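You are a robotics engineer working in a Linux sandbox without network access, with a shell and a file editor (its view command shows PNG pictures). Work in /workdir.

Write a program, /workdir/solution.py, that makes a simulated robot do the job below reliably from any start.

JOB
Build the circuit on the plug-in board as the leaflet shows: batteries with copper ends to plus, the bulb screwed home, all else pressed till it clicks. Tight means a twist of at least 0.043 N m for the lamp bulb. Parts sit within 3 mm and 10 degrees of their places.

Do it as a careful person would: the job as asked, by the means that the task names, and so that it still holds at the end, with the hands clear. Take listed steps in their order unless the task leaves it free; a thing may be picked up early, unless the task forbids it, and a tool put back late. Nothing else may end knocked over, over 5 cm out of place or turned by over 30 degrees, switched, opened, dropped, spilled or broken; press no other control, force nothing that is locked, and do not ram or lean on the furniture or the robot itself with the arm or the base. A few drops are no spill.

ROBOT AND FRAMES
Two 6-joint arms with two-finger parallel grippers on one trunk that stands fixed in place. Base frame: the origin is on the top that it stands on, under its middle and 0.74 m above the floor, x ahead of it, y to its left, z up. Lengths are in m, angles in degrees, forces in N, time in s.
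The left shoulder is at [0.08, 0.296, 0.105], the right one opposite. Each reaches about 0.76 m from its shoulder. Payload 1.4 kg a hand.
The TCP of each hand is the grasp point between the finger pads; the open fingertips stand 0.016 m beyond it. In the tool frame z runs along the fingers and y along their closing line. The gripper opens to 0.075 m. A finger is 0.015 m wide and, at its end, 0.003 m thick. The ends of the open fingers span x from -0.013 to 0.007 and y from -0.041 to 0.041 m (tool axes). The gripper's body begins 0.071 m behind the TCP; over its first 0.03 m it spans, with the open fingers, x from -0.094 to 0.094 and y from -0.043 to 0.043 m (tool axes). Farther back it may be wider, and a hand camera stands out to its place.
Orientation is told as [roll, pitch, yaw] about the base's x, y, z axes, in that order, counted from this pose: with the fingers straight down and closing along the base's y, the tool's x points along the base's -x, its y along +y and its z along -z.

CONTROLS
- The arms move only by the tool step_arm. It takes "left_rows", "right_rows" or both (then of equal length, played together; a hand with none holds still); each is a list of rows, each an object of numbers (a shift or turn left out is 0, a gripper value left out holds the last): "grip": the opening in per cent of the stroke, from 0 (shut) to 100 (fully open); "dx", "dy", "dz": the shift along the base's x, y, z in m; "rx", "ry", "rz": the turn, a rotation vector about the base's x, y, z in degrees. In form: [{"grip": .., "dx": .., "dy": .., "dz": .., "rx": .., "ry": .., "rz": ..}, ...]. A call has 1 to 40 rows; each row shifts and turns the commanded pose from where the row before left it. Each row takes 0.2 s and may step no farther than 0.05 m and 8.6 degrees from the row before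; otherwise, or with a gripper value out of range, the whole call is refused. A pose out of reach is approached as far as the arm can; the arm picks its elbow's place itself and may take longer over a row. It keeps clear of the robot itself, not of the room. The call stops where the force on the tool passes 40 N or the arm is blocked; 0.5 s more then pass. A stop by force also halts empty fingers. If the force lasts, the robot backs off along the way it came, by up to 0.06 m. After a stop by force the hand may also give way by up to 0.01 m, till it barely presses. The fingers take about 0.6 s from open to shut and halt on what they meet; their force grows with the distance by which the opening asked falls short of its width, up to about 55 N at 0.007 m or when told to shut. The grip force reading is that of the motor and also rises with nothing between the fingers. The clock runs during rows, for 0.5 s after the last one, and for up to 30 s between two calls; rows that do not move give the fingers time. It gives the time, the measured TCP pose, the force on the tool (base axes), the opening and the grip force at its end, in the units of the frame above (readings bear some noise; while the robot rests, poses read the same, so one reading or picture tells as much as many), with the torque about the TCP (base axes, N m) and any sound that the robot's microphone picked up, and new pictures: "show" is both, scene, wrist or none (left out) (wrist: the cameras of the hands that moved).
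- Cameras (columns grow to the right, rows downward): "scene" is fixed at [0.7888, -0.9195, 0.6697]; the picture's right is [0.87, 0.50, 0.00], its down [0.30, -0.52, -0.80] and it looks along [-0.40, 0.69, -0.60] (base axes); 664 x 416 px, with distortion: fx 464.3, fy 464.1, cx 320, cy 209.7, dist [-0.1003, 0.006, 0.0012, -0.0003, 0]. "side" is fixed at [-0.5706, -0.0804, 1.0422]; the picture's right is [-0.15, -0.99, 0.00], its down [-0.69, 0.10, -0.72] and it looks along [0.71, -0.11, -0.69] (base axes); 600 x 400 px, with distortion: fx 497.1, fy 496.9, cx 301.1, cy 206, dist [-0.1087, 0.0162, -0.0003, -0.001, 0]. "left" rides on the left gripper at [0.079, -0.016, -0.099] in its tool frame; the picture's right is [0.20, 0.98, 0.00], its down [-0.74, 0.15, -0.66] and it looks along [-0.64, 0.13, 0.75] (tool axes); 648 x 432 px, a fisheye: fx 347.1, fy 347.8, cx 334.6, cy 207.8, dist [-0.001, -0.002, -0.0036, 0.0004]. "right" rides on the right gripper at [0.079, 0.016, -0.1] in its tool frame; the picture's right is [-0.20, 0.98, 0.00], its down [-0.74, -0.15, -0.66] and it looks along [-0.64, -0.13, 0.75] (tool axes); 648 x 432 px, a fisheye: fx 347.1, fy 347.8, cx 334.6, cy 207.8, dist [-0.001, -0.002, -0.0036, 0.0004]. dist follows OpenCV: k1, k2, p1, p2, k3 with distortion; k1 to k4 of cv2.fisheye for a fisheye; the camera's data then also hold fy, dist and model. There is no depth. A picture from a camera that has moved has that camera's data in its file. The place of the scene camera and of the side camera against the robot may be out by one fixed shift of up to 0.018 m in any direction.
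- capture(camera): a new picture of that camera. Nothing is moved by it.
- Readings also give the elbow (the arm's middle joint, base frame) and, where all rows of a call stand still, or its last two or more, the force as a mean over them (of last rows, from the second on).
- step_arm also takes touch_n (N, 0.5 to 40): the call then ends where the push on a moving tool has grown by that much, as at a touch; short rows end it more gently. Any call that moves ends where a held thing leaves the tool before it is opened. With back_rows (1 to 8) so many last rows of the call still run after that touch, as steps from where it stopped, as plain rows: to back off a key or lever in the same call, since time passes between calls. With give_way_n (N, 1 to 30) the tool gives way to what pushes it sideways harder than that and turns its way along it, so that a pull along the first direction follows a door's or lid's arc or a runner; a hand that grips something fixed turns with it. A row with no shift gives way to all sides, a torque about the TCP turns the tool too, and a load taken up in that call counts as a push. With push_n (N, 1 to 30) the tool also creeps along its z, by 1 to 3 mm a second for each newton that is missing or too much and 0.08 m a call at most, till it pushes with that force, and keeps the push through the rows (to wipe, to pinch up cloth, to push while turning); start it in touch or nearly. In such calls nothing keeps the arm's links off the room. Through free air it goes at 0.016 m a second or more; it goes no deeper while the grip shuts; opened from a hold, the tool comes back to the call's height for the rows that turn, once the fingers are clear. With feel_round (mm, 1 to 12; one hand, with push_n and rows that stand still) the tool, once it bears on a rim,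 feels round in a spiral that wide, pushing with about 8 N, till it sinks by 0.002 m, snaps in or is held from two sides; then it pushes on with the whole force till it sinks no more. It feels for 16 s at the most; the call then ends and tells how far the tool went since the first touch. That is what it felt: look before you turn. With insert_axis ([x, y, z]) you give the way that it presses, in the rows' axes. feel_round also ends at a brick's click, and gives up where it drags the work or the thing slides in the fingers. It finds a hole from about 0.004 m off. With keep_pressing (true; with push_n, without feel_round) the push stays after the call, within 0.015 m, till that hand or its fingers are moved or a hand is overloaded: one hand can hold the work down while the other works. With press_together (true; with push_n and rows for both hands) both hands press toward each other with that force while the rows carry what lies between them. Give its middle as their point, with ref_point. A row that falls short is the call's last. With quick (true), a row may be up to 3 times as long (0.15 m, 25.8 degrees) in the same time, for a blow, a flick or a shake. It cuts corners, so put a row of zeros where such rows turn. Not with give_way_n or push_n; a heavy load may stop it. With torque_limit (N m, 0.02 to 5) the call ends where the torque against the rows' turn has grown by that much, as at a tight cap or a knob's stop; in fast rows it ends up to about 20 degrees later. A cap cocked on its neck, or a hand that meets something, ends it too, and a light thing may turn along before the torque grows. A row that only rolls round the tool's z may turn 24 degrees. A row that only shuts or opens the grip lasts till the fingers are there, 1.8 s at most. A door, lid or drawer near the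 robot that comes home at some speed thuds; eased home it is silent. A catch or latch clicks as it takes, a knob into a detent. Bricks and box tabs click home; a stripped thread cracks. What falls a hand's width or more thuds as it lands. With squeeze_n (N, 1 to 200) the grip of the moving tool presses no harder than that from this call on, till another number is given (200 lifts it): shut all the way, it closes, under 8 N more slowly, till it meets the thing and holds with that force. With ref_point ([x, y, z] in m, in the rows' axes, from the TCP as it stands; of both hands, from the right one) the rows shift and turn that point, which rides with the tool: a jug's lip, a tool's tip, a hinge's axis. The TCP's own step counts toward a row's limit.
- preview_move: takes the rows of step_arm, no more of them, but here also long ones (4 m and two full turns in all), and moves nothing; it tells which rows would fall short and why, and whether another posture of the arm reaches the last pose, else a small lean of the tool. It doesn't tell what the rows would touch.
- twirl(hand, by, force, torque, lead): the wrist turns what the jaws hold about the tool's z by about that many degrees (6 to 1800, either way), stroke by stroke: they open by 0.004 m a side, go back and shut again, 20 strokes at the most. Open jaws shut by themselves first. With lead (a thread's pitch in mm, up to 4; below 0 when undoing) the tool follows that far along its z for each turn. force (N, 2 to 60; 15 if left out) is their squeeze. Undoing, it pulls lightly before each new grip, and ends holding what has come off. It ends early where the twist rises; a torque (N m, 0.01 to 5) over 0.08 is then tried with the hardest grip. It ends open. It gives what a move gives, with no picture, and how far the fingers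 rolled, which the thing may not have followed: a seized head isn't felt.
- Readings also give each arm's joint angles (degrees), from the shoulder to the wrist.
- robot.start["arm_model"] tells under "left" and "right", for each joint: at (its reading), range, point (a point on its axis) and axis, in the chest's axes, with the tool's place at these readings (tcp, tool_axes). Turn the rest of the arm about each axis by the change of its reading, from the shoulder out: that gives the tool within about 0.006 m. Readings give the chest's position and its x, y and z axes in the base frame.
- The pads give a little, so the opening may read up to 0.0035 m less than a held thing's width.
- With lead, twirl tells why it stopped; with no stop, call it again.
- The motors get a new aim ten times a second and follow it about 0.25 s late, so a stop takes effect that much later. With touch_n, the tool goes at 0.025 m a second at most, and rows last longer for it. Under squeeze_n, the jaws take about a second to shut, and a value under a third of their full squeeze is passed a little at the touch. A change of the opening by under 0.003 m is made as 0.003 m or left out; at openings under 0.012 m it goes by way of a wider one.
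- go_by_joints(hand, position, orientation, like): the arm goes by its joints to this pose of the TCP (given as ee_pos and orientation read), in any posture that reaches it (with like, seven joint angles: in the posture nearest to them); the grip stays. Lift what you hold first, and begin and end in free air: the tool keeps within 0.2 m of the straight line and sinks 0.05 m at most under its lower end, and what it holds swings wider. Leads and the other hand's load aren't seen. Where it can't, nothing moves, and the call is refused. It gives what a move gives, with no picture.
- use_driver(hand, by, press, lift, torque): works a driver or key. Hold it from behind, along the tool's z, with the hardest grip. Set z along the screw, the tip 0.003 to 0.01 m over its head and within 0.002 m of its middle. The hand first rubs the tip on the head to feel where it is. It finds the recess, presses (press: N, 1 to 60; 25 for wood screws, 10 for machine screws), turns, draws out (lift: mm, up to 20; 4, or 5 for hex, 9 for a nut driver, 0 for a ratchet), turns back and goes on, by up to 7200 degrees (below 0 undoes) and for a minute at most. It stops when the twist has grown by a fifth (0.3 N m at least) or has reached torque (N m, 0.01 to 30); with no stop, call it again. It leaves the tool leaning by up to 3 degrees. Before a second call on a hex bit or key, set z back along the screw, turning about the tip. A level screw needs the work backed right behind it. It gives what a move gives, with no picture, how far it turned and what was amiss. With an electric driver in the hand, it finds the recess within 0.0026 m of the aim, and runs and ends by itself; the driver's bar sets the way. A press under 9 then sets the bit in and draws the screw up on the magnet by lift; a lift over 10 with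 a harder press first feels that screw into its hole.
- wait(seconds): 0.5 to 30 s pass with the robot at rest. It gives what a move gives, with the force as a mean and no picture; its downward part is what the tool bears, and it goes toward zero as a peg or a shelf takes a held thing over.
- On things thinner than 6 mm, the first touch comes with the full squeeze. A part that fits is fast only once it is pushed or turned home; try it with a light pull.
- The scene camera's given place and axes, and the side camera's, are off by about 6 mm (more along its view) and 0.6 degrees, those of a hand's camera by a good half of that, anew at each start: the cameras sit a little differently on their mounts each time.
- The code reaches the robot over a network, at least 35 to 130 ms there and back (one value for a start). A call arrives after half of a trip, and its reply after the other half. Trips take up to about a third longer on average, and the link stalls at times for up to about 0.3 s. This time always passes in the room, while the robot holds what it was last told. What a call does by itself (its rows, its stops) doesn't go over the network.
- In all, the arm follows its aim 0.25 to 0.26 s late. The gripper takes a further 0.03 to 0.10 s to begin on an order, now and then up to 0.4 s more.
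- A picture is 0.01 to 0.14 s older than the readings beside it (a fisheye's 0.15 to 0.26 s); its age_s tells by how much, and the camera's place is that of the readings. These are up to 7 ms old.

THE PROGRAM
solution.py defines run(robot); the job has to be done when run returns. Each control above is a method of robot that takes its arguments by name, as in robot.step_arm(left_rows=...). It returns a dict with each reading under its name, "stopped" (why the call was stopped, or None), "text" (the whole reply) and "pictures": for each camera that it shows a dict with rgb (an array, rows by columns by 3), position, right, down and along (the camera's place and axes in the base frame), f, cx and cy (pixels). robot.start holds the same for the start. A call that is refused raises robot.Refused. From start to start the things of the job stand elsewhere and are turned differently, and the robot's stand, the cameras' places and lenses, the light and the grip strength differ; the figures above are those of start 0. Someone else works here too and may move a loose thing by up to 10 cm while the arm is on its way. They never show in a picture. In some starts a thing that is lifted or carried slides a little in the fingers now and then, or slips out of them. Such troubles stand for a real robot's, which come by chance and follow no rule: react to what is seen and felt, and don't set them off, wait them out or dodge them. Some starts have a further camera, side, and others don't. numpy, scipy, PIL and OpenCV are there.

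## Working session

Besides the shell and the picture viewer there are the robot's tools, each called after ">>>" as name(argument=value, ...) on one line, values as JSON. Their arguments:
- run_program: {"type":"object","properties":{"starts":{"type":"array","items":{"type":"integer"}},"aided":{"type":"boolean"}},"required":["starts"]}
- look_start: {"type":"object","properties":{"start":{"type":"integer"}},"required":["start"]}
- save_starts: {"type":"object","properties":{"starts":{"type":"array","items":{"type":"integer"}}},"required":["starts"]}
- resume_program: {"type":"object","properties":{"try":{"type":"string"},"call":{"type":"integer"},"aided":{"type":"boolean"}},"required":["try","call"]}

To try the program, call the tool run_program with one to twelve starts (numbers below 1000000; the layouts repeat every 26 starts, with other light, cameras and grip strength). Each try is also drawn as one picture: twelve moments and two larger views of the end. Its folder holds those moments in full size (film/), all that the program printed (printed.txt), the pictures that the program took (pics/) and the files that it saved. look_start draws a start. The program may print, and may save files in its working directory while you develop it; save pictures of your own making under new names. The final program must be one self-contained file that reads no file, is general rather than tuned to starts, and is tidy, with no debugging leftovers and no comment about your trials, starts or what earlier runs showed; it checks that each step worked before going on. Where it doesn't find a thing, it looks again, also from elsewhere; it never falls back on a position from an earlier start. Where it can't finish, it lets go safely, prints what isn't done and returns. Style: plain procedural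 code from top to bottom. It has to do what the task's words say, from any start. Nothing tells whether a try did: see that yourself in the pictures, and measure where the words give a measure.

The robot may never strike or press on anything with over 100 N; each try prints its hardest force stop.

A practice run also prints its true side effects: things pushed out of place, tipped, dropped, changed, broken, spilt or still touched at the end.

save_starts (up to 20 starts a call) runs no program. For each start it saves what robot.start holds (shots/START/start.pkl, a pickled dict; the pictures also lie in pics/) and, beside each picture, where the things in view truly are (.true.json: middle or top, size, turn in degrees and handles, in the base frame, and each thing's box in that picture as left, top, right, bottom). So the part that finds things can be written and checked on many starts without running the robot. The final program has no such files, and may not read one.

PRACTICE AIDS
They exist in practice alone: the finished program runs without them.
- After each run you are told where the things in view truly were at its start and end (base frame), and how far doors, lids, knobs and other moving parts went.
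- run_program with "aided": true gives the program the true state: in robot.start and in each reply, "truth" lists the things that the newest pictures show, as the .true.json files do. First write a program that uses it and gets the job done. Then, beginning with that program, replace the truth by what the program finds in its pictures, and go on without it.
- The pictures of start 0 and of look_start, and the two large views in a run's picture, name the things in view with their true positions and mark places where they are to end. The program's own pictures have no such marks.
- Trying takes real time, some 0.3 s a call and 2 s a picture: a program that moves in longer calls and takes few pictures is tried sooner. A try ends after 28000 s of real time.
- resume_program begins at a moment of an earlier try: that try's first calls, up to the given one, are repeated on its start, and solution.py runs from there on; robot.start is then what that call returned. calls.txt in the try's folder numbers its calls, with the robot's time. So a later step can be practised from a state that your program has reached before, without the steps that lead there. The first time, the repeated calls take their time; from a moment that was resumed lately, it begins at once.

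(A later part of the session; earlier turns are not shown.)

```bash
cd /workdir/dev && ls && wc -l p*.py ebase.py e8.py e10.py tail.py && cat p1_geometry.py p2_shapes.py
```

```text
__pycache__
ba.py
build.sh
cal6.py
cam.py
dv.py
e1.py
e10.py
e2.py
e3.py
e4.py
e5.py
e6.py
e7.py
e8.py
e9.py
ebase.py
em.py
kin.py
nn.sh
p1_geometry.py
p2_shapes.py
p3_vision.py
p4_finding.py
p5_moving.py
p6_looking.py
p7_gripping.py
t1.py
t10.py
t11.py
t12.py
t13.py
t14.py
t15.py
t16.py
t17.py
t18.py
t19.py
t2.py
t20.py
t21.py
t22.py
t23.py
t24.py
t25.py
t26.py
t27.py
t3.py
t4.py
t5.py
t6.py
t7.py
t8.py
t9.py
tail.py
v.py
wraps.py
x_base.py
x_two.py
  135 p1_geometry.py
  121 p2_shapes.py
  197 p3_vision.py
  108 p4_finding.py
  240 p5_moving.py
  233 p6_looking.py
   63 p7_gripping.py
  106 ebase.py
  139 e8.py
  119 e10.py
   65 tail.py
 1526 total
"""Builds the plug-in circuit of the leaflet.

Every thing is modelled by convex solids.  Its pose is found by fitting the outlines of these solids to the
pictures.  The arm is calibrated on the board, and each grip and each insertion is aimed with the hand's camera.
Poses are 4 x 4 matrices in the base frame; lengths are in m and angles in degrees unless a comment says otherwise.
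"""
from itertools import chain, product
from types import SimpleNamespace

import cv2
import numpy as np
from scipy.ndimage import distance_transform_edt
from scipy.optimize import least_squares
from scipy.spatial import ConvexHull
from scipy.spatial.transform import Rotation


class Trouble(Exception):
    """A step that can't be finished."""


# ---------------------------------------------------------------- poses

def shift(x=0.0, y=0.0, z=0.0):
    pose = np.eye(4)
    pose[:3, 3] = x, y, z
    return pose


def turn(axis, degrees):
    c, s = np.cos(np.radians(degrees)), np.sin(np.radians(degrees))
    i, j = {"x": (1, 2), "y": (2, 0), "z": (0, 1)}[axis]
    pose = np.eye(4)
    pose[i, i], pose[i, j], pose[j, i], pose[j, j] = c, -s, s, c
    return pose


def inverse(pose):
    out = np.eye(4)
    out[:3, :3] = pose[:3, :3].T
    out[:3, 3] = -pose[:3, :3].T @ pose[:3, 3]
    return out


def carry(pose, points):
    return np.asarray(points, float) @ pose[:3, :3].T + pose[:3, 3]


def from_vector(vector):
    """The pose of a shift (m) and a rotation vector (rad)."""
    pose = shift(*vector[:3])
    pose[:3, :3] = cv2.Rodrigues(np.array(vector[3:6], float))[0]
    return pose


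def to_vector(pose):
    return np.r_[pose[:3, 3], Rotation.from_matrix(pose[:3, :3]).as_rotvec()]


def difference(start, end):
    """Shift and rotation vector from one pose to another, in the base's axes."""
    return np.r_[end[:3, 3] - start[:3, 3], Rotation.from_matrix(end[:3, :3] @ start[:3, :3].T).as_rotvec()]


def nudged(pose, step):
    """The pose after a step as given by difference()."""
    out = from_vector(np.r_[0, 0, 0, step[3:]]) @ pose
    out[:3, 3] = pose[:3, 3] + step[:3]
    return out


def apart(a, b):
    """Distance and angle between two poses."""
    step = difference(a, b)
    return np.linalg.norm(step[:3]), np.degrees(np.linalg.norm(step[3:]))


def heading(pose):
    return np.degrees(np.arctan2(pose[1, 0], pose[0, 0]))


def spread(x, y, z, about_x, about_y, about_z):
    """Standard deviations of a pose, from mm and degrees."""
    return np.r_[np.array([x, y, z]) / 1000, np.radians([about_x, about_y, about_z])]


# ---------------------------------------------------------------- the arm

SIDE = {"left": 1.0, "right": -1.0}
JOINT_LOW = np.array([-148.0, -88, 2, -88, 2, -118])
JOINT_HIGH = np.array([173.0, 118, 175, 88, 178, 118])
UPPER_ARM, FOREARM, WRIST, WRIST_TO_TCP = 0.264, (0.245, 0.06), 0.074, (0.044, 0.0, 0.1663)
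FINGERS_DOWN = turn("y", 180)
STROKE = 0.075


def arm_foot(hand):
    return np.array([0.06, 0.3 * SIDE[hand], 0.105])


def arm_frames(hand, q):
    """Frames of the shoulder, the elbow, the forearm's end, the wrist and the TCP."""
    s = -SIDE[hand]
    shoulder = shift(*arm_foot(hand)) @ turn("z", s * q[0]) @ shift(0.02) @ turn("y", q[1])
    elbow = shoulder @ shift(z=UPPER_ARM) @ turn("y", q[2] - 90)
    forearm = elbow @ shift(FOREARM[0], 0, FOREARM[1]) @ turn("y", q[3])
    wrist = forearm @ shift(WRIST) @ turn("z", s * (90 - q[4]))
    return shoulder, elbow, forearm, wrist, wrist @ turn("x", s * q[5]) @ turn("y", 90) @ shift(*WRIST_TO_TCP)


def tool_pose(hand, q):
    return arm_frames(hand, q)[-1]


def joint_angles(hand, pose):
    """The joint angles that give this pose with the elbow up; None if it lies too far."""
    s = -SIDE[hand]
    wrist = carry(pose, -np.array(WRIST_TO_TCP)) - arm_foot(hand)
    bearing = np.degrees(np.arctan2(wrist[1], wrist[0]))
    local = turn("z", -bearing) @ pose
    pitch = np.degrees(np.arctan2(-local[2, 2], local[0, 2]))
    swing = np.degrees(np.arcsin(np.clip(local[1, 2], -1, 1)))
    rest = turn("z", -swing) @ turn("y", -pitch) @ local
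    roll = np.degrees(np.arctan2(rest[2, 1], rest[1, 1]))
    out = np.hypot(wrist[0], wrist[1]) - 0.02 - WRIST * np.cos(np.radians(pitch))
    up = wrist[2] + WRIST * np.sin(np.radians(pitch))
    forearm = np.hypot(*FOREARM)
    cosine = (out * out + up * up - UPPER_ARM ** 2 - forearm ** 2) / (2 * UPPER_ARM * forearm)
    if abs(cosine) > 1:
        return None
    bend = np.arccos(cosine)
    lift = np.degrees(np.arctan2(out, up) - np.arctan2(forearm * np.sin(bend), UPPER_ARM + forearm * cosine))
    elbow = np.degrees(bend + np.arctan2(FOREARM[1], FOREARM[0]))
    return np.array([s * bearing, lift, elbow, pitch - lift - elbow + 90, 90 - s * swing, s * roll])


# ---------------------------------------------------------------- the shapes of things (sizes in mm)

COLOURS = {"table": (130, 104, 86), "wood": (158, 126, 86), "white": (236, 237, 240), "black": (48, 48, 48),
           "brass": (195, 165, 105), "gold": (150, 115, 25), "steel": (145, 145, 148), "glass": (205, 200, 190),
           "red": (150, 46, 44), "yellow": (172, 146, 29), "green": (45, 95, 38), "blue": (35, 63, 122),
           "teal": (46, 124, 130), "copper": (197, 122, 55), "orange": (170, 92, 29), "hand": (52, 50, 50),
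           "paper": (205, 205, 203)}


def solid(points, colour, printed=False, gloss=0.0):
    """A convex solid round these points.

    A printed one is seen but is in nobody's way.  Faces seen at a cosine under gloss mirror what lies behind them.
    """
    points = np.array(points, float) / 1000
    hull = ConvexHull(points)
    ends, sides = [], []
    for face, neighbours in enumerate(hull.neighbors):
        for corner, other in enumerate(neighbours):
            if other > face and hull.equations[face, :3] @ hull.equations[other, :3] < 0.9999:
                ends.append(points[np.delete(hull.simplices[face], corner)])
                sides.append(hull.equations[[face, other], :3])
    middle = (points.min(0) + points.max(0)) / 2
    planes = hull.equations[np.unique(hull.equations.round(6) + 0.0, axis=0, return_index=True)[1]]
    return SimpleNamespace(planes=planes, ends=np.array(ends), sides=np.array(sides), colour=colour, printed=printed,
                           gloss=gloss, corners=points[hull.vertices], middle=middle, width=np.median(np.ptp(points, axis=0)),
                           radius=np.linalg.norm(points - middle, axis=1).max())


def box(length, width, low, high, colour, x=0, y=0, printed=False):
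    return solid([(x + a * length / 2, y + b * width / 2, z) for a in (-1, 1) for b in (-1, 1) for z in (low, high)],
                 colour, printed)


def lathe(profile, colour, x=0, y=0, lying=False, printed=False):
    """A round solid from (diameter, height) pairs, about z or, lying, about x."""
    angles = np.radians(np.arange(0, 360, 18))
    points = np.array([(x + d / 2 * np.cos(a), y + d / 2 * np.sin(a), z) for d, z in profile for a in angles])
    return solid(points[:, [2, 0, 1]] if lying else points, colour, printed)


def rod(diameter, low, high, colour, **where):
    return lathe([(diameter, low), (diameter, high)], colour, **where)


BOARD_TOP, HOLDER_TOP, TRAY_TOP, BODY = 22, 26, 12, 19.5
SOCKETS = [(68, 69), (48, 23), (-48, 23), (48, -23), (-48, -23), (48, -69), (-48, -69)]
CLIPS = [(-74, 69), (-12, 69)]


def board_shape():
    top = BOARD_TOP
    shape = [box(240, 190, top - 15, top, "white"), box(236, 186, 0, top - 15, "black")]
    wires = [(2, 140, x, 0) for x in (-108, 108)] + [(30, 2, 35, 69), (22, 2, 97, 69)]
    wires += [(length, 2, x, y) for y in (23, -23, -69) for length, x in ((42, -87), (60, 0), (42, 87))]
    shape += [box(length, width, top, top + 0.02, "black", x, y, True) for length, width, x, y in wires]
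    for x, y in SOCKETS:
        for end in (-15, 15):
            shape.append(rod(9.6, top, top + 0.04, "brass", x=x + end, y=y, printed=True))
            shape.append(rod(3.4, top, top + 0.06, "black", x=x + end, y=y, printed=True))
    for x, y in CLIPS:
        shape += [box(a, b, top, top + 0.02, "red", x + 20, y - 18, True) for a, b in ((10, 1.6), (1.6, 10))]
        shape.append(box(10, 1.6, top, top + 0.02, "black", x - 20, y - 18, True))
        for end in (-1, 1):
            shape.append(box(5, 21, top, top + 4.4, "black", x + 18 * end, y))
            shape += [box(5, 3, top, top + 11, "black", x + 18 * end, y + side) for side in (-9, 9)]
            shape.append(box(2, 10, top, top + 17.5, "steel", x + 26.5 * end, y))
    return shape


def block_shape(colour, *on_top):
    corners = np.array([(a, b, c) for a in (-1, 1) for b in (-1, 1) for c in (-1, 1)])
    bevelled = [corners * ((25, 11, BODY / 2) - 1.8 * (1 - face)) + (0, 0, BODY / 2) for face in np.eye(3)]
    return [solid(np.vstack(bevelled), colour, gloss=0.2), *on_top, *(rod(4, -12, 0, "brass", x=x) for x in (-15, 15))]


def propeller_shape():
    rim = [(6, 2), (13.5, 6.2), (21, 8.8), (26, 5.7), (28, 1.8)]
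    blade = [(x, side * y, z + 0.3 * side * y) for x, y in rim for side in (-1, 1) for z in (4.5, 5.5)]
    return [rod(14.5, 0, 21.2, "orange")] + [solid(carry(turn("z", a), blade), "orange") for a in (0, 120, 240)]


def bulb_shape():
    glass = [(20.6 * np.cos(a), 25.2 + 10.3 * np.sin(a)) for a in np.radians(np.arange(-80, 81, 20))]
    return [lathe(glass + [(10, 14)], "glass"), rod(10, 0, 14, "steel")]


SHAPES = {
    "board": board_shape(),
    "leaflet": [solid([(x, y, z) for x in (-210, 210) for y, z in ((-96, 0), (90, 265), (-92, 0), (94, 263))], "paper")],
    "large holder": [box(144, 144, 0, HOLDER_TOP, "wood")],
    "small holder": [box(144, 144, 0, HOLDER_TOP, "wood")],
    "battery holder": [box(70, 90, 0, TRAY_TOP, "wood")] + [box(5, 22, TRAY_TOP, 21, "wood", x, y)
                                                            for x in (-16, 16) for y in (-22, 22)],
    "bulb holder": [box(70, 110, 0, TRAY_TOP, "wood"), rod(22, TRAY_TOP, 21, "wood", y=-36)],
    "switch": block_shape("red", rod(16.4, BODY, 22.5, "steel"), rod(11.2, BODY, 28.4, "black")),
    "lamp": block_shape("yellow", rod(16.6, BODY, 30.5, "gold")),
    "motor": block_shape("blue", rod(19.6, BODY, 43, "steel"), rod(3.2, 43, 56, "steel")),
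    "buzzer": block_shape("green", rod(19.6, BODY, 28.2, "black"), rod(3.8, 28.2, 28.5, "steel", printed=True)),
    "link": block_shape("black", box(35.6, 4.2, BODY, BODY + 0.4, "gold", printed=True)),
    "battery": [rod(13.5, -24, 11, "teal", lying=True), rod(13.5, 11, 24, "copper", lying=True)],
    "bulb": bulb_shape(),
    "propeller": propeller_shape(),
}

SEATS = {"large holder": [("lamp", -40, -40, 26), ("switch", 40, -40, 26), ("link", -40, 40, 26), ("link", 40, 40, 26)],
         "small holder": [("motor", -35, 0, 26), ("link", 35, -45, 26), ("buzzer", 35, 45, 26)],
         "battery holder": [("battery", 0, -21, 23), ("battery", 0, 23, 23)],
         "bulb holder": [("bulb", 0, -36, 12), ("propeller", 0, 18, 12)], "board": [], "leaflet": []}

FINGER = [[(x, y, z) for z, near, far, thick in levels for x in (near, far) for y in (0, thick)]
          for levels in ([(15.5, 6, -4, 2), (-10, 7, -21, 7)], [(-10, 7, -21, 7), (-51, 7, -47, 25), (-68, 7, -47, 25)])]
FINGERS = {side: [solid(np.array(part) * (1, side, 1), "hand") for part in FINGER] for side in (-1, 1)}
PALM = [box(66, 130, -110, -62, "hand", x=-25)]


def hand_shapes(tool, gap):
    """The gripper as a list of (pose, shape)."""
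    return [(tool @ shift(y=side * gap / 2), FINGERS[side]) for side in (-1, 1)] + [(tool, PALM)]
```

```bash
cd /workdir/dev && cat p5_moving.py p7_gripping.py
```

```text
# ---------------------------------------------------------------- what is known of the robot and the table

# Doubts about an arm: joint offsets (deg), lean of its foot (rad), camera mount (m, rad), sag (deg per m of lever).
ARM_DOUBT = np.r_[1, 2, 2, 2, 3, 3, 0.02, 0.02, spread(3, 3, 3, 0.4, 0.4, 0.4), 2, 2, 4, 4]
MAST = [rod(110, 0, 110, "hand"), rod(60, 0, 900, "hand")]
OTHER_ARM = [box(100, 110, -110, 310, "hand")], [box(350, 100, -40, 110, "hand", x=125)], [box(200, 140, -250, 20, "hand")]


def new_thing(job, kind, pose, base=None):
    """A thing whose pose is counted from its base, which is another thing, an arm's tool or None for the table."""
    job.things.append(SimpleNamespace(kind=kind, pose=pose, base=base))
    return job.things[-1]


def place(thing):
    return thing.pose if thing.base is None else place(thing.base) @ thing.pose


def put(thing, pose, base):
    thing.pose, thing.base = pose if base is None else inverse(place(base)) @ pose, base


def family(job, thing):
    return [thing] + [member for child in job.things if child.base is thing for member in family(job, child)]


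def group(job, thing):
    """A thing and all that it carries, as (offset, shape)."""
    return [(inverse(place(thing)) @ place(member), SHAPES[member.kind]) for member in family(job, thing)]


def scene(job, without=()):
    return [(place(thing), SHAPES[thing.kind]) for thing in job.things if not any(thing is other for other in without)]


def held(job, arm):
    return [thing for thing in job.things if thing.base is arm]


def read_tool(reading, hand):
    pose = shift(*reading[hand + "_ee_pos"])
    pose[:3, :3] = Rotation.from_euler("xyz", reading[hand + "_orientation"], degrees=True).as_matrix()
    return pose @ FINGERS_DOWN


def foot_lean(hand, errors):
    return shift(*arm_foot(hand)) @ from_vector([0, 0, 0, errors[6], errors[7], 0]) @ shift(*-arm_foot(hand))


def joint_errors(hand, q, errors):
    """By how much the joints truly stand off their readings."""
    *joints, tool = arm_frames(hand, q)
    weight = carry(tool, (-0.03, 0, -0.1))
    axes = [joint[:3, 1] for joint in joints[:3]] + [joints[3][:3, 2] * SIDE[hand]]
    levers = [axis[1] * (weight - joint[:3, 3])[0] - axis[0] * (weight - joint[:3, 3])[1]
              for axis, joint in zip(axes, joints)]
    return errors[:6] + np.r_[0, errors[14:] * levers, 0]


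def true_tool(hand, q, errors):
    return foot_lean(hand, errors) @ tool_pose(hand, q + joint_errors(hand, q, errors))


def posture(arm, pose, margin=3.0):
    """The joint readings at which the tool truly has this pose; None if it is out of reach."""
    q = joint_angles(arm.hand, inverse(foot_lean(arm.hand, arm.errors)) @ pose)
    if q is None:
        return None
    q = q - joint_errors(arm.hand, q - arm.errors[:6], arm.errors)
    return q if (q > JOINT_LOW + margin).all() and (q < JOINT_HIGH - margin).all() and q[2] > 26 + margin else None


def take_reading(job, reading):
    for arm in job.arms.values():
        arm.read = read_tool(reading, arm.hand)
        arm.q = joint_angles(arm.hand, arm.read)
        if arm.q is None:
            arm.q = np.delete(reading[arm.hand + "_joint angles"], 2)
        arm.pose, arm.gap = true_tool(arm.hand, arm.q, arm.errors), reading[arm.hand + "_finger_gap"]
    job.reading = reading
    return reading


def new_job(robot):
    job = SimpleNamespace(robot=robot, things=[], arms={}, landmarks=0, sounds="",
                          cameras={name: given_pose(picture) for name, picture in robot.start["pictures"].items()
                                   if name not in SIDE})
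    for hand in SIDE:
        mount = inverse(read_tool(robot.start, hand)) @ given_pose(robot.start["pictures"][hand])
        job.arms[hand] = SimpleNamespace(hand=hand, base=None, errors=np.zeros(len(ARM_DOUBT)), mount=mount,
                                         sightings=[])
    take_reading(job, robot.start)
    for arm in job.arms.values():
        arm.aim = arm.q
    return job


# ---------------------------------------------------------------- keeping clear

def line_of(start, end, count, radius):
    return np.c_[np.linspace(start, end, count), np.full(count, radius)]


# Balls (x, y, z, radius) that cover one finger, and the rest of the hand, in the tool's frame.
FINGER_BALLS = np.vstack([line_of((5, 1, 14.5), (5, 3, -10), 8, 1.5), line_of((-3, 1, 14.5), (-19, 3, -10), 8, 1.5),
                          line_of((0, 2, 4), (-6, 4, -10), 4, 2.5), line_of((3, 5, -15), (0, 17, -51), 7, 5),
                          line_of((-19, 5, -15), (-41, 17, -51), 7, 5), line_of((-4, 15, -64), (-84, 15, -64), 6, 13)]) / 1000
HAND_BALLS = np.vstack([line_of((-44, -45, -92), (-44, 45, -92), 4, 26), line_of((-44, 0, -112), (-44, 0, -166), 3, 42),
                        line_of((0, 0, -115), (70, 0, -105), 5, 12), line_of((82, -16, -103), (82, 16, -103), 2, 15)]) / 1000


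def balls(arm, q, gap, load=()):
    """Centres and radii of balls that cover the hand, its load of (offset, shape) and the forearm."""
    _, elbow, forearm, wrist, tool = (foot_lean(arm.hand, arm.errors) @ frame
                                      for frame in arm_frames(arm.hand, q + arm.errors[:6]))
    finger = FINGER_BALLS + (0, gap / 2, 0, 0)
    hand = np.vstack([finger, finger * (1, -1, 1, 1), HAND_BALLS] +
                     [np.c_[carry(offset, part.corners[::4]), np.zeros(len(part.corners[::4]))]
                      for offset, shape in load for part in shape])
    hand[:, :3] = carry(tool, hand[:, :3])
    return hand, np.vstack([line_of(elbow[:3, 3], forearm[:3, 3], 5, 0.06), [*wrist[:3, 3], 0.055]]), elbow[:3, 3]


def obstacles(job, arm, without=()):
    """The faces of all that this arm must not touch, and the index of the first face of each solid."""
    other = job.arms["left" if arm.hand == "right" else "right"]
    solids = scene(job, [*without, *held(job, arm)]) + [(np.eye(4), MAST)]
    shoulder, elbow, *_ = arm_frames(other.hand, other.q)
    solids += zip((shoulder, elbow, other.pose), OTHER_ARM)
    planes = [part.planes @ inverse(pose) for pose, shape in solids for part in shape if not part.printed]
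    return np.vstack(planes), np.cumsum([0] + [len(faces) for faces in planes[:-1]])


def distances(walls, points):
    planes, firsts = walls
    return np.minimum(np.maximum.reduceat(points @ planes[:, :3].T + planes[:, 3], firsts, axis=1).min(1), points[:, 2])


def clearance(walls, arm, q, gap, load=()):
    hand, forearm, elbow = balls(arm, q, gap, load)
    both, foot = np.vstack([hand, forearm]), arm_foot(arm.hand)
    own = np.vstack([np.linspace(foot * (1, 1, 0), foot, 4), np.linspace(foot, elbow, 8)])
    return min((distances(walls, both[:, :3]) - both[:, 3]).min(),
               (np.linalg.norm(hand[:, None, :3] - own, axis=2).min(1) - hand[:, 3]).min() - 0.035)


def route(job, arm, goal):
    """Postures by which the arm gets to the goal without coming closer to anything than it has to."""
    walls, load = obstacles(job, arm), [(thing.pose, SHAPES[thing.kind]) for thing in held(job, arm)]
    ends = [(q, clearance(walls, arm, q, arm.gap, load)) for q in (arm.q, goal)]

    def free(a, b, berth):
        steps = np.linspace(a, b, int(abs(b - a).max() / 2.5) + 3)[1:-1]
        for q in steps[np.argsort(abs(np.linspace(-1, 1, len(steps))))]:
            wanted = min(berth, *(room - 0.002 + 0.0006 * abs(q - end).max() for end, room in ends))
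            if clearance(walls, arm, q, arm.gap, load) < wanted:
                return False
        return True

    def raised(q, lift, fold):
        return np.clip(q - np.array([0, lift + fold, -1.3 * fold, 0.3 * fold, 0, 0]), JOINT_LOW + 4, JOINT_HIGH - 4)

    choices = [[]]
    for lift, fold in ((5, 0), (10, 0), (5, 10), (18, 0), (10, 20), (30, 0), (20, 35), (45, 10)):
        choices += [[raised((arm.q + goal) / 2, lift, fold)], [raised(arm.q, lift, fold), raised(goal, lift, fold)]]
    high = [np.r_[q[0], -25, 115, 60, 90, q[5]] for q in (arm.q, goal)]
    choices += [high, [raised(arm.q, 15, 5), *high, raised(goal, 15, 5)]]
    for berth, vias in product((0.025, 0.014, 0.006), choices):
        path = [arm.q, *vias, goal]
        if all(free(a, b, berth) for a, b in zip(path, path[1:])):
            return path[1:]
    return None


# ---------------------------------------------------------------- moving

def rows_between(poses):
    steps = [difference(a, b) for a, b in zip(poses, poses[1:])]
    return [dict(zip(("dx", "dy", "dz", "rx", "ry", "rz"), map(float, np.r_[step[:3], np.degrees(step[3:])])))
            for step in steps]


def play(job, arm, rows, **options):
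    """Runs rows, notes what is heard, and tells whether they ran to their end."""
    for first in range(0, len(rows), 40):
        reading = take_reading(job, job.robot.step_arm(**{arm.hand + "_rows": rows[first:first + 40]}, **options))
        job.sounds += str(reading.get("heard") or "")
        if reading["stopped"]:
            arm.aim = arm.q
            return False
    return True


def move(job, arm, *postures, pace=0.012, touching=False, **options):
    """Moves straight in the joints through these postures, by so many m a row; tells whether nothing stopped it.

    The rows start from the arm's aim: where it is when free, which makes up for its lag, or where it would be
    if it weren't touching something.
    """
    poses, start = [tool_pose(arm.hand, arm.aim)], arm.aim
    for goal in postures:
        if goal is None:
            raise Trouble("a place is out of reach")
        for count in range(1, 200):
            leg = [tool_pose(arm.hand, q) for q in np.linspace(start, goal, count + 1)]
            if (np.max([apart(a, b) for a, b in zip(leg, leg[1:])], axis=0) < (pace, 8)).all():
                break
        poses, start = poses + leg[1:], goal
    arrived = play(job, arm, rows_between(poses) + [{}], **options)
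    arm.aim = start if arrived and touching else arm.q
    return arrived


def travel(job, arm, goal):
    """Takes the arm to a posture by a free way."""
    path = None if goal is None else route(job, arm, goal)
    if path is None:
        raise Trouble("there is no free way")
    if not move(job, arm, *path, pace=0.04):
        raise Trouble("the arm was stopped on its way")


def slide(job, arm, pose, **options):
    return move(job, arm, posture(arm, pose, -5.0), **options)


def open_to(job, arm, gap):
    play(job, arm, [{"grip": float(np.clip(100 * gap / STROKE, 0, 100))}])


def raised_posture(arm):
    """The arm drawn up over its foot, where it hides nothing and is in nobody's way."""
    return np.r_[arm.q[0], -15, 45, 80, 90, 0]


def bearing_of(arm, point):
    way = point[:2] - arm_foot(arm.hand)[:2]
    return np.degrees(np.arctan2(way[1], way[0]))


# ---------------------------------------------------------------- choosing a grip

BLOCKS = ("switch", "lamp", "motor", "buzzer", "link")
PAD = 0.007  # the middle of the pads' touch lies so far beyond the TCP
SPARE = 0.016  # the fingers open so much wider than the part


def grips(kind):
    """Ways to hold a part, each with the tool's pose in the part's frame, the width held and a cost."""
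    if kind in BLOCKS:
        spots = [(shift(z=0.0125) @ turn("z", yaw), 0.022, 0) for yaw in (0, 180)]
        spots += [(shift(z=0.0125) @ turn("z", yaw), 0.05, 25) for yaw in (90, 270)]
    elif kind == "battery":
        spots = [(shift(x) @ turn("x", roll) @ turn("z", yaw) @ shift(z=0.0035), 0.014, 1500 * abs(x))
                 for x in (0, -0.006, 0.006) for roll in range(0, 360, 10) for yaw in (0, 180)]
    else:
        height, width = (0.027, 0.02) if kind == "bulb" else (0.0185, 0.014)
        spots = [(shift(z=height) @ turn("z", yaw), width, 0) for yaw in range(0, 360, 15)]
    return [SimpleNamespace(tool=spot @ turn("y", tilt) @ FINGERS_DOWN @ shift(z=-PAD), width=width, cost=cost)
            for spot, width, cost in spots for tilt in range(-140, 141, 5)]


def symmetries(kind):
    if kind in BLOCKS:
        return [np.eye(4), turn("z", 180)]
    return [turn("x" if kind == "battery" else "z", angle) for angle in range(0, 360, 10)]


def slant(tool):
    return np.degrees(np.arccos(np.clip(-tool[2, 2], -1, 1)))


def strain(walls, arm, tool, width, backing=0.035):
    """How awkward it is to come to this pose with open fingers and to lift from it; None where it can't be done."""
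    postures = [posture(arm, pose) for pose in (tool, tool @ shift(z=-backing), shift(z=0.035) @ tool)]
    if any(q is None for q in postures):
        return None
    room = min(clearance(walls, arm, q, width + SPARE) for q in (postures[0], (postures[0] + postures[1]) / 2))
    if room < 0.001:
        return None
    margin = np.min(np.minimum(postures - JOINT_LOW, JOINT_HIGH - postures))
    return slant(tool) + 2 * max(0, 10 - margin) + 5000 * max(0, 0.003 - room) + abs(postures[0][5]) / 30


def plan_move(job, arm, part, goals):
    """The least awkward grip with which a part can be taken and set down at one of these poses; None if there's none."""
    walls, best, start = obstacles(job, arm, [part]), None, place(part)
    for grip in sorted(grips(part.kind), key=lambda grip: slant(start @ grip.tool) + grip.cost):
        least = slant(start @ grip.tool) + grip.cost
        if least > (100 if best is None else best.cost):
            break
        taking = strain(walls, arm, start @ grip.tool, grip.width)
        if taking is None:
            continue
        for goal in sorted(goals, key=lambda goal: slant(goal @ grip.tool)):
            if slant(goal @ grip.tool) > (70 if best is None else best.cost - taking - grip.cost):
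                break
            setting = strain(walls, arm, goal @ grip.tool, grip.width)
            if setting is not None and (best is None or taking + setting + grip.cost < best.cost):
                best = SimpleNamespace(tool=grip.tool, width=grip.width, goal=goal, cost=taking + setting + grip.cost)
    return best
```

```bash
cd /workdir/dev && cat p3_vision.py p4_finding.py
```

```text
# ---------------------------------------------------------------- seeing

NAMES = list(COLOURS)
SHINY = ("steel", "brass", "gold")
SHADING = 0.4  # weight of brightness against hue
FAINT = 0.11  # colours whose tones differ by less are much alike


def tone(rgb):
    """Colour in coordinates whose differences don't depend on the light's strength or cast."""
    mix = np.array([[SHADING / 3] * 3, [0.5, -0.5, 0], [0.25, 0.25, -0.5]], np.float32)
    return np.log(np.asarray(rgb, np.float32) + 15) @ mix.T


TONES = tone([COLOURS[name] for name in NAMES])


def given_pose(picture):
    u, _, v = np.linalg.svd(np.c_[picture["right"], picture["down"], picture["along"]])
    pose = shift(*picture["position"])
    pose[:3, :3] = u @ v
    return pose


def make_view(picture, pose, hand=()):
    rgb = picture["rgb"].astype(np.float32)
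    return SimpleNamespace(rgb=rgb, tone=tone(cv2.GaussianBlur(rgb, (0, 0), 0.7)), pose=pose, hand=list(hand),
                           focal=np.array([picture["f"], picture["fy"]]), size=np.array(rgb.shape[1::-1]),
                           centre=np.array([picture["cx"], picture["cy"]]), dist=np.array(picture["dist"], float),
                           fisheye=picture["model"] == "fisheye")


def project(view, points):
    """Pixels of points of the base frame; far outside the picture for points that the lens can't see."""
    x, y, z = np.moveaxis(carry(inverse(view.pose), points), -1, 0)
    k, r = view.dist, np.hypot(x, y) + 1e-9
    angle = np.arctan2(r, z)
    if view.fisheye:
        a = angle ** 2
        scale = angle * (1 + a * (k[0] + a * (k[1] + a * (k[2] + a * k[3])))) / r
        u, v = x * scale, y * scale
    else:
        x, y = x / np.maximum(z, 1e-3), y / np.maximum(z, 1e-3)
        a = x * x + y * y
        scale = 1 + a * (k[0] + a * (k[1] + a * k[4]))
        u = x * scale + 2 * k[2] * x * y + k[3] * (a + 2 * x * x)
        v = y * scale + 2 * k[3] * x * y + k[2] * (a + 2 * y * y)
    return np.where((angle < (1.35 if view.fisheye else 0.95))[..., None],
                    np.stack([u, v], -1) * view.focal + view.centre, -1e4)


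def sight_lines(view, pixels):
    lens = np.array([[view.focal[0], 0, view.centre[0]], [0, view.focal[1], view.centre[1]], [0, 0, 1]])
    undistort = cv2.fisheye.undistortPoints if view.fisheye else cv2.undistortPoints
    flat = undistort(np.array(pixels, float).reshape(-1, 1, 2), lens, view.dist)[:, 0]
    lines = np.c_[flat, np.ones(len(flat))]
    return lines / np.linalg.norm(lines, axis=1)[:, None] @ view.pose[:3, :3].T


def on_level(view, pixel, height):
    line = sight_lines(view, pixel)[0]
    return view.pose[:3, 3] + line * (height - view.pose[2, 3]) / min(line[2], -1e-3)


def in_picture(view, pixels, border=0):
    return ((pixels >= border) & (pixels <= view.size - 1 - border)).all(-1)


def sample(image, pixels):
    grid = np.ascontiguousarray(pixels.reshape(len(pixels), -1, 2), np.float32)
    values = cv2.remap(image, grid, None, cv2.INTER_LINEAR, borderMode=cv2.BORDER_REPLICATE)
    return values.reshape(pixels.shape[:-1] + image.shape[2:])


def cast(origin, lines, scene):
    """Distance and colour of the first solid that each line meets; the table where it meets none."""
    distance, colour = np.full(len(lines), 9.0), np.zeros(len(lines), int)
    for pose, shape in scene:
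        start, way = carry(inverse(pose), origin), lines @ pose[:3, :3]
        for part in shape:
            to_middle = part.middle - start
            near = np.flatnonzero(to_middle @ to_middle - (way @ to_middle) ** 2 < part.radius ** 2)
            if len(near):
                slope = way[near] @ part.planes[:, :3].T + 1e-12
                cut = -(part.planes[:, :3] @ start + part.planes[:, 3]) / slope
                enter, leave = np.where(slope < 0, cut, -9).max(1), np.where(slope > 0, cut, 9).min(1)
                hit = (enter < leave) & (enter > 0) & (enter < distance[near])
                distance[near[hit]], colour[near[hit]] = enter[hit], NAMES.index(part.colour)
    return distance, colour


def outline(view, group, others=(), spacing=3.0):
    """Points on the visible borders between the colours of a group of (pose, shape), among other such things."""
    eye = view.pose[:3, 3]
    points, ways, outward, colours, mirrored = [], [], [], [], []
    for pose, shape in group:
        local_eye = carry(inverse(pose), eye)
        for part in shape:
            distance = np.linalg.norm(local_eye - part.middle)
            if part.printed and part.width * view.focal[0] < 1.8 * distance:
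                continue
            facing = np.einsum("esk,ek->es", part.sides, local_eye - part.ends[:, 0]) / distance
            rim = (facing[:, 0] > part.gloss) != (facing[:, 1] > part.gloss)
            first, along = part.ends[rim, 0], part.ends[rim, 1] - part.ends[rim, 0]
            length = np.linalg.norm(along, axis=1)
            steps = length * view.focal[0] / np.linalg.norm(local_eye - first - along / 2, axis=1) / spacing
            total = np.r_[0, np.cumsum(steps)]
            marks = np.arange(0.5, total[-1])
            edge = np.searchsorted(total, marks) - 1
            local = first[edge] + along[edge] * ((marks - total[edge]) / steps[edge])[:, None]
            points.append(carry(pose, local))
            ways.append(along[edge] / length[edge, None] @ pose[:3, :3].T)
            outward.append((local - part.corners.mean(0)) @ pose[:3, :3].T)
            colours.append(np.full(len(edge), NAMES.index(part.colour)))
            mirrored.append(facing[rim].min(1)[edge] > 0)
    points, ways, outward, colours, mirrored = (np.concatenate(a) for a in (points, ways, outward, colours, mirrored))
    pixels = project(view, points)
    normals = (project(view, points + 1e-4 * ways) - pixels)[:, ::-1] * (1, -1)
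    normals /= np.linalg.norm(normals, axis=1)[:, None] + 1e-12
    normals *= np.sign(((project(view, points + 0.01 * outward) - pixels) * normals).sum(1))[:, None]
    keep = in_picture(view, pixels, 3)
    points, pixels, normals, colours, mirrored = (a[keep] for a in (points, pixels, normals, colours, mirrored))
    behind, keep = colours, np.zeros(len(points), bool)
    if len(points):
        probes = pixels[:, None] + normals[:, None] * np.array([-0.4, 1.0, -4, 4, 9])[:, None]
        depth, seen = cast(eye, sight_lines(view, probes), [*group, *others, *view.hand])
        depth, seen = depth.reshape(-1, 5) - np.linalg.norm(points - eye, axis=1)[:, None], seen.reshape(-1, 5)
        behind = np.where(mirrored, seen[:, 4], seen[:, 1])
        keep = (seen[:, 0] == colours) & (depth[:, :2].min(1) > -0.006) & (seen[:, :4] != NAMES.index("hand")).all(1)
        keep &= np.linalg.norm(TONES[colours] - TONES[behind], axis=1) > (0.01 if view.fisheye else FAINT)
    return SimpleNamespace(points=points[keep], pixels=pixels[keep], normals=normals[keep], colours=colours[keep],
                           step=(TONES[colours] - TONES[behind])[keep])


def agreement(border, inner, outer):
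    """How well pairs of tones across each border point show the expected step, from 0 to about 1.

    Between colours that are much alike, shading decides the step, so any step will do.
    """
    size = np.linalg.norm(border.step, axis=1)[:, None]
    found = inner - outer
    whole = np.linalg.norm(found, axis=2)
    along = np.einsum("nkc,nc->nk", found, border.step / size)
    across = np.sqrt(np.maximum(whole ** 2 - along ** 2, 0))
    return np.where(size > FAINT, np.maximum(along - 0.5 * across, 0) / size, whole / 0.18)


def find_edges(view, border, reach):
    """Offset along each normal to the best edge within reach, and that edge's strength."""
    offsets = np.arange(-reach - 1.5, reach + 1.6, 0.5)
    line = border.pixels[:, None] + border.normals[:, None] * offsets[:, None]
    aside = border.normals[:, None, ::-1] * (1, -1)
    tones = sum(sample(view.tone, line + k * aside) for k in (-1, 0, 1)) / 3
    strength = agreement(border, tones[:, :-6], tones[:, 6:])
    best = (strength * np.exp(-0.3 * (offsets[3:-3] / reach) ** 2)).argmax(1)
    rows, offset = np.arange(len(best)), offsets[best + 3]
    window = np.arange(-2, 2.1, 0.5)
    for _ in range(2):
        line = border.pixels[:, None] + border.normals[:, None] * (offset[:, None] + window)[..., None]
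        rgb = sum(sample(view.rgb, line + k * aside) for k in (-1, 0, 1))
        way = rgb[:, :3].sum(1) - rgb[:, -3:].sum(1)
        slope = np.maximum(np.einsum("nkc,nc->nk", rgb[:, :-1] - rgb[:, 1:], way), 0) ** 2 + 1e-9
        offset = offset + slope @ (window[1:] - 0.25) / slope.sum(1)
    return offset, strength[rows, best]


def fit(view, pose, members, doubt, others=(), reaches=(8, 5, 3, 2), expected=None):
    """Fits a rigid group of (offset, shape) to the picture, from a pose with this doubt in its own axes.

    Gives the pose, the share of the outline that was found, the number of outline points and the information matrix.
    """
    expected = pose if expected is None else expected
    result = SimpleNamespace(pose=pose, share=0.0, count=0, information=np.zeros((6, 6)))
    for reach in reaches:
        border = outline(view, [(pose @ offset, shape) for offset, shape in members], others)
        if len(border.points) < 8:
            return result
        offset, strength = find_edges(view, border, reach)
        goal = (border.pixels * border.normals).sum(1) + offset
        local = carry(inverse(pose), border.points)
        trust = np.clip((strength - 0.15) / 0.3, 0, 1)

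        def misses(trial):
            return (project(view, carry(trial, local)) * border.normals).sum(1) - goal

        slopes = np.stack([misses(pose @ from_vector(1e-5 * axis)) - misses(pose) for axis in np.eye(6)], 1) / 1e-5
        for width in np.geomspace(reach, max(0.5, reach / 5), 5):
            miss = misses(pose)
            weight = trust / (1 + (miss / width) ** 2) ** 2 / max(1.0, reach / 3) ** 2
            information = slopes.T @ (slopes * weight[:, None])
            pull = slopes.T @ (weight * miss) + to_vector(inverse(expected) @ pose) / doubt ** 2
            pose = pose @ from_vector(-np.linalg.solve(information + np.diag(doubt ** -2.0), pull))
        found = (trust > 0.3) & (abs(misses(pose)) < 1.2)
        result = SimpleNamespace(pose=pose, share=found.mean(), count=len(found), information=information)
    return result



# ---------------------------------------------------------------- finding things anywhere on the table

CELL = 0.005
TABLE = np.stack(np.meshgrid(np.arange(-0.2, 0.95, CELL), np.arange(-0.95, 0.95, CELL), indexing="ij"), -1)
ON_TABLE = spread(10, 10, 0.3, 0.2, 0.2, 6)


def likeness(tones, colour):
    """How much each tone looks like this colour, from 0 to 1; the hue has to suit better than the saturation."""
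    light, *chroma = TONES[NAMES.index(colour)]
    saturation = np.hypot(*chroma)
    a, b = chroma / saturation if saturation > 0.01 else (0, 1)
    tolerance = 0.07 if colour == "black" else 0.035
    misses = [(tones[..., 0] - light) / (0.08 if colour == "white" else 0.16),
              (tones[..., 1] * a + tones[..., 2] * b - saturation) / (tolerance + 0.3 * saturation),
              (tones[..., 1] * b - tones[..., 2] * a) / (tolerance + (0.35 if colour == "green" else 0.1) * saturation)]
    return np.exp(-0.5 * sum(miss ** 2 for miss in misses)).astype(np.float32)


def scattered(points, count):
    chosen, distance = [], np.linalg.norm(points - points.mean(0), axis=1)
    for _ in range(count):
        chosen.append(points[distance.argmax()])
        distance = np.minimum(distance, np.linalg.norm(points - chosen[-1], axis=1))
    return chosen


def probes(members):
    """Points of the top of a group, and of the table round it, by colour."""
    corners = np.vstack([carry(offset, part.corners) for offset, shape in members for part in shape])
    axes = [np.arange(low - 0.016, high + 0.017, 0.002) for low, high in zip(corners.min(0), corners.max(0))]
    ground = np.stack(np.meshgrid(axes[0], axes[1], [0], indexing="ij"), -1)[:, :, 0]
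    distance, seen = cast(np.array([0, 0, 5]), np.reshape(ground - (0, 0, 5), (-1, 3)) / 5, members)
    bare = (seen == 0).reshape(ground.shape[:2])
    heights = (5 - distance).reshape(bare.shape)[tuple(distance_transform_edt(bare, return_indices=True)[1])]
    points = (ground + np.where(bare & (heights < 0.04), 0, heights)[..., None] * (0, 0, 1)).reshape(-1, 3)
    by_colour = {}
    for index in np.unique(seen):
        inside = cv2.erode(np.uint8(seen == index).reshape(ground.shape[:2]), np.ones((4, 4), np.uint8)).ravel() > 0
        if inside.sum() > 3 and NAMES[index] not in SHINY:
            by_colour[NAMES[index]] = scattered(points[inside], 30)
    return by_colour


def candidates(view, members, count, near=None, within=0.15):
    """The poses on the table at which the picture's colours suit a group best."""
    margin, layers, terms = 64, {}, []
    coarse = np.stack(np.meshgrid(*(np.arange(1.5, side, 4) for side in view.size)), -1)
    hidden = cast(view.pose[:3, 3], sight_lines(view, coarse), view.hand)[1].reshape(coarse.shape[:2])
    hidden = cv2.resize(np.uint8(hidden), tuple(view.size), interpolation=cv2.INTER_NEAREST) > 0
    for colour, points in probes(members).items():
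        likely = 1 - likeness(view.tone, members[0][1][0].colour) if colour == "table" else likeness(view.tone, colour)
        likely[hidden] = 0.35
        for x, y, z in points:
            level = round(z / 0.008) * 0.008
            if (colour, level) not in layers:
                pixels = project(view, np.dstack([TABLE, np.full(TABLE.shape[:2], level)]))
                layer = np.where(in_picture(view, pixels), sample(likely, pixels), 0.35).astype(np.float32)
                layers[colour, level] = np.pad(layer, margin)
            terms.append((layers[colour, level], (x, y, 0)))
    rows, columns = TABLE.shape[:2]
    yaws = np.arange(0, 360, 10)
    score = np.zeros((len(yaws), rows, columns), np.float32)
    for k, yaw in enumerate(yaws):
        cells = np.round(carry(turn("z", yaw), [point for _, point in terms]) / CELL).astype(int) + margin
        for (layer, _), (i, j, _) in zip(terms, cells):
            score[k] += layer[i:i + rows, j:j + columns]
    if near is not None:
        score *= np.linalg.norm(TABLE - near[:2], axis=2) < within
    poses = []
    for _ in range(count):
        k, i, j = np.unravel_index(score.argmax(), score.shape)
        poses.append(shift(*TABLE[i, j]) @ turn("z", yaws[k]))
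        score[np.arange(k - 2, k + 3) % len(yaws), max(i - 4, 0):i + 5, max(j - 4, 0):j + 5] = 0
    return poses


def aligned(view, pose, members, others=(), span=30):
    """The pose, moved across the line of sight to where the outline suits the picture best."""
    border = outline(view, [(pose @ offset, shape) for offset, shape in members], others, spacing=4)
    if len(border.points) < 8:
        return pose
    steps = np.linspace(-span, span, 2 * min(span, 20) + 1)
    moves = np.stack(np.meshgrid(steps, steps), -1).reshape(-1, 2)
    pixels, across = border.pixels[:, None] + moves, 2.5 * border.normals[:, None]
    score = np.minimum(agreement(border, sample(view.tone, pixels - across), sample(view.tone, pixels + across)), 0.7)
    middle, eye = border.points.mean(0), view.pose[:3, 3]
    line = sight_lines(view, project(view, middle) + moves[score.mean(0).argmax()])[0]
    return shift(*(eye + line * np.linalg.norm(middle - eye) - middle)) @ pose


def colour_match(view, pose, members, others=()):
    """The mean share, over a group's main colours, of pixels that show the colour expected there."""
    group = [(pose @ offset, shape) for offset, shape in members]
    corners = project(view, np.vstack([carry(at, part.corners) for at, shape in group for part in shape]))
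    low, high = np.maximum(corners.min(0), 0), np.minimum(corners.max(0), view.size - 1)
    if (high <= low).any():
        return 0.0
    pixels = np.stack(np.meshgrid(*np.linspace(low, high, 50).T), -1).reshape(-1, 2)
    lines = sight_lines(view, pixels)
    distance, seen = cast(view.pose[:3, 3], lines, group)
    seen[cast(view.pose[:3, 3], lines, [*others, *view.hand])[0] < distance] = 0
    tones = sample(view.tone, pixels)
    shares = [(likeness(tones[seen == index], NAMES[index]) > 0.1).mean() for index in np.unique(seen)
              if index and NAMES[index] not in SHINY and (seen == index).sum() > 60]
    return np.mean(shares) if shares else 0.0
```

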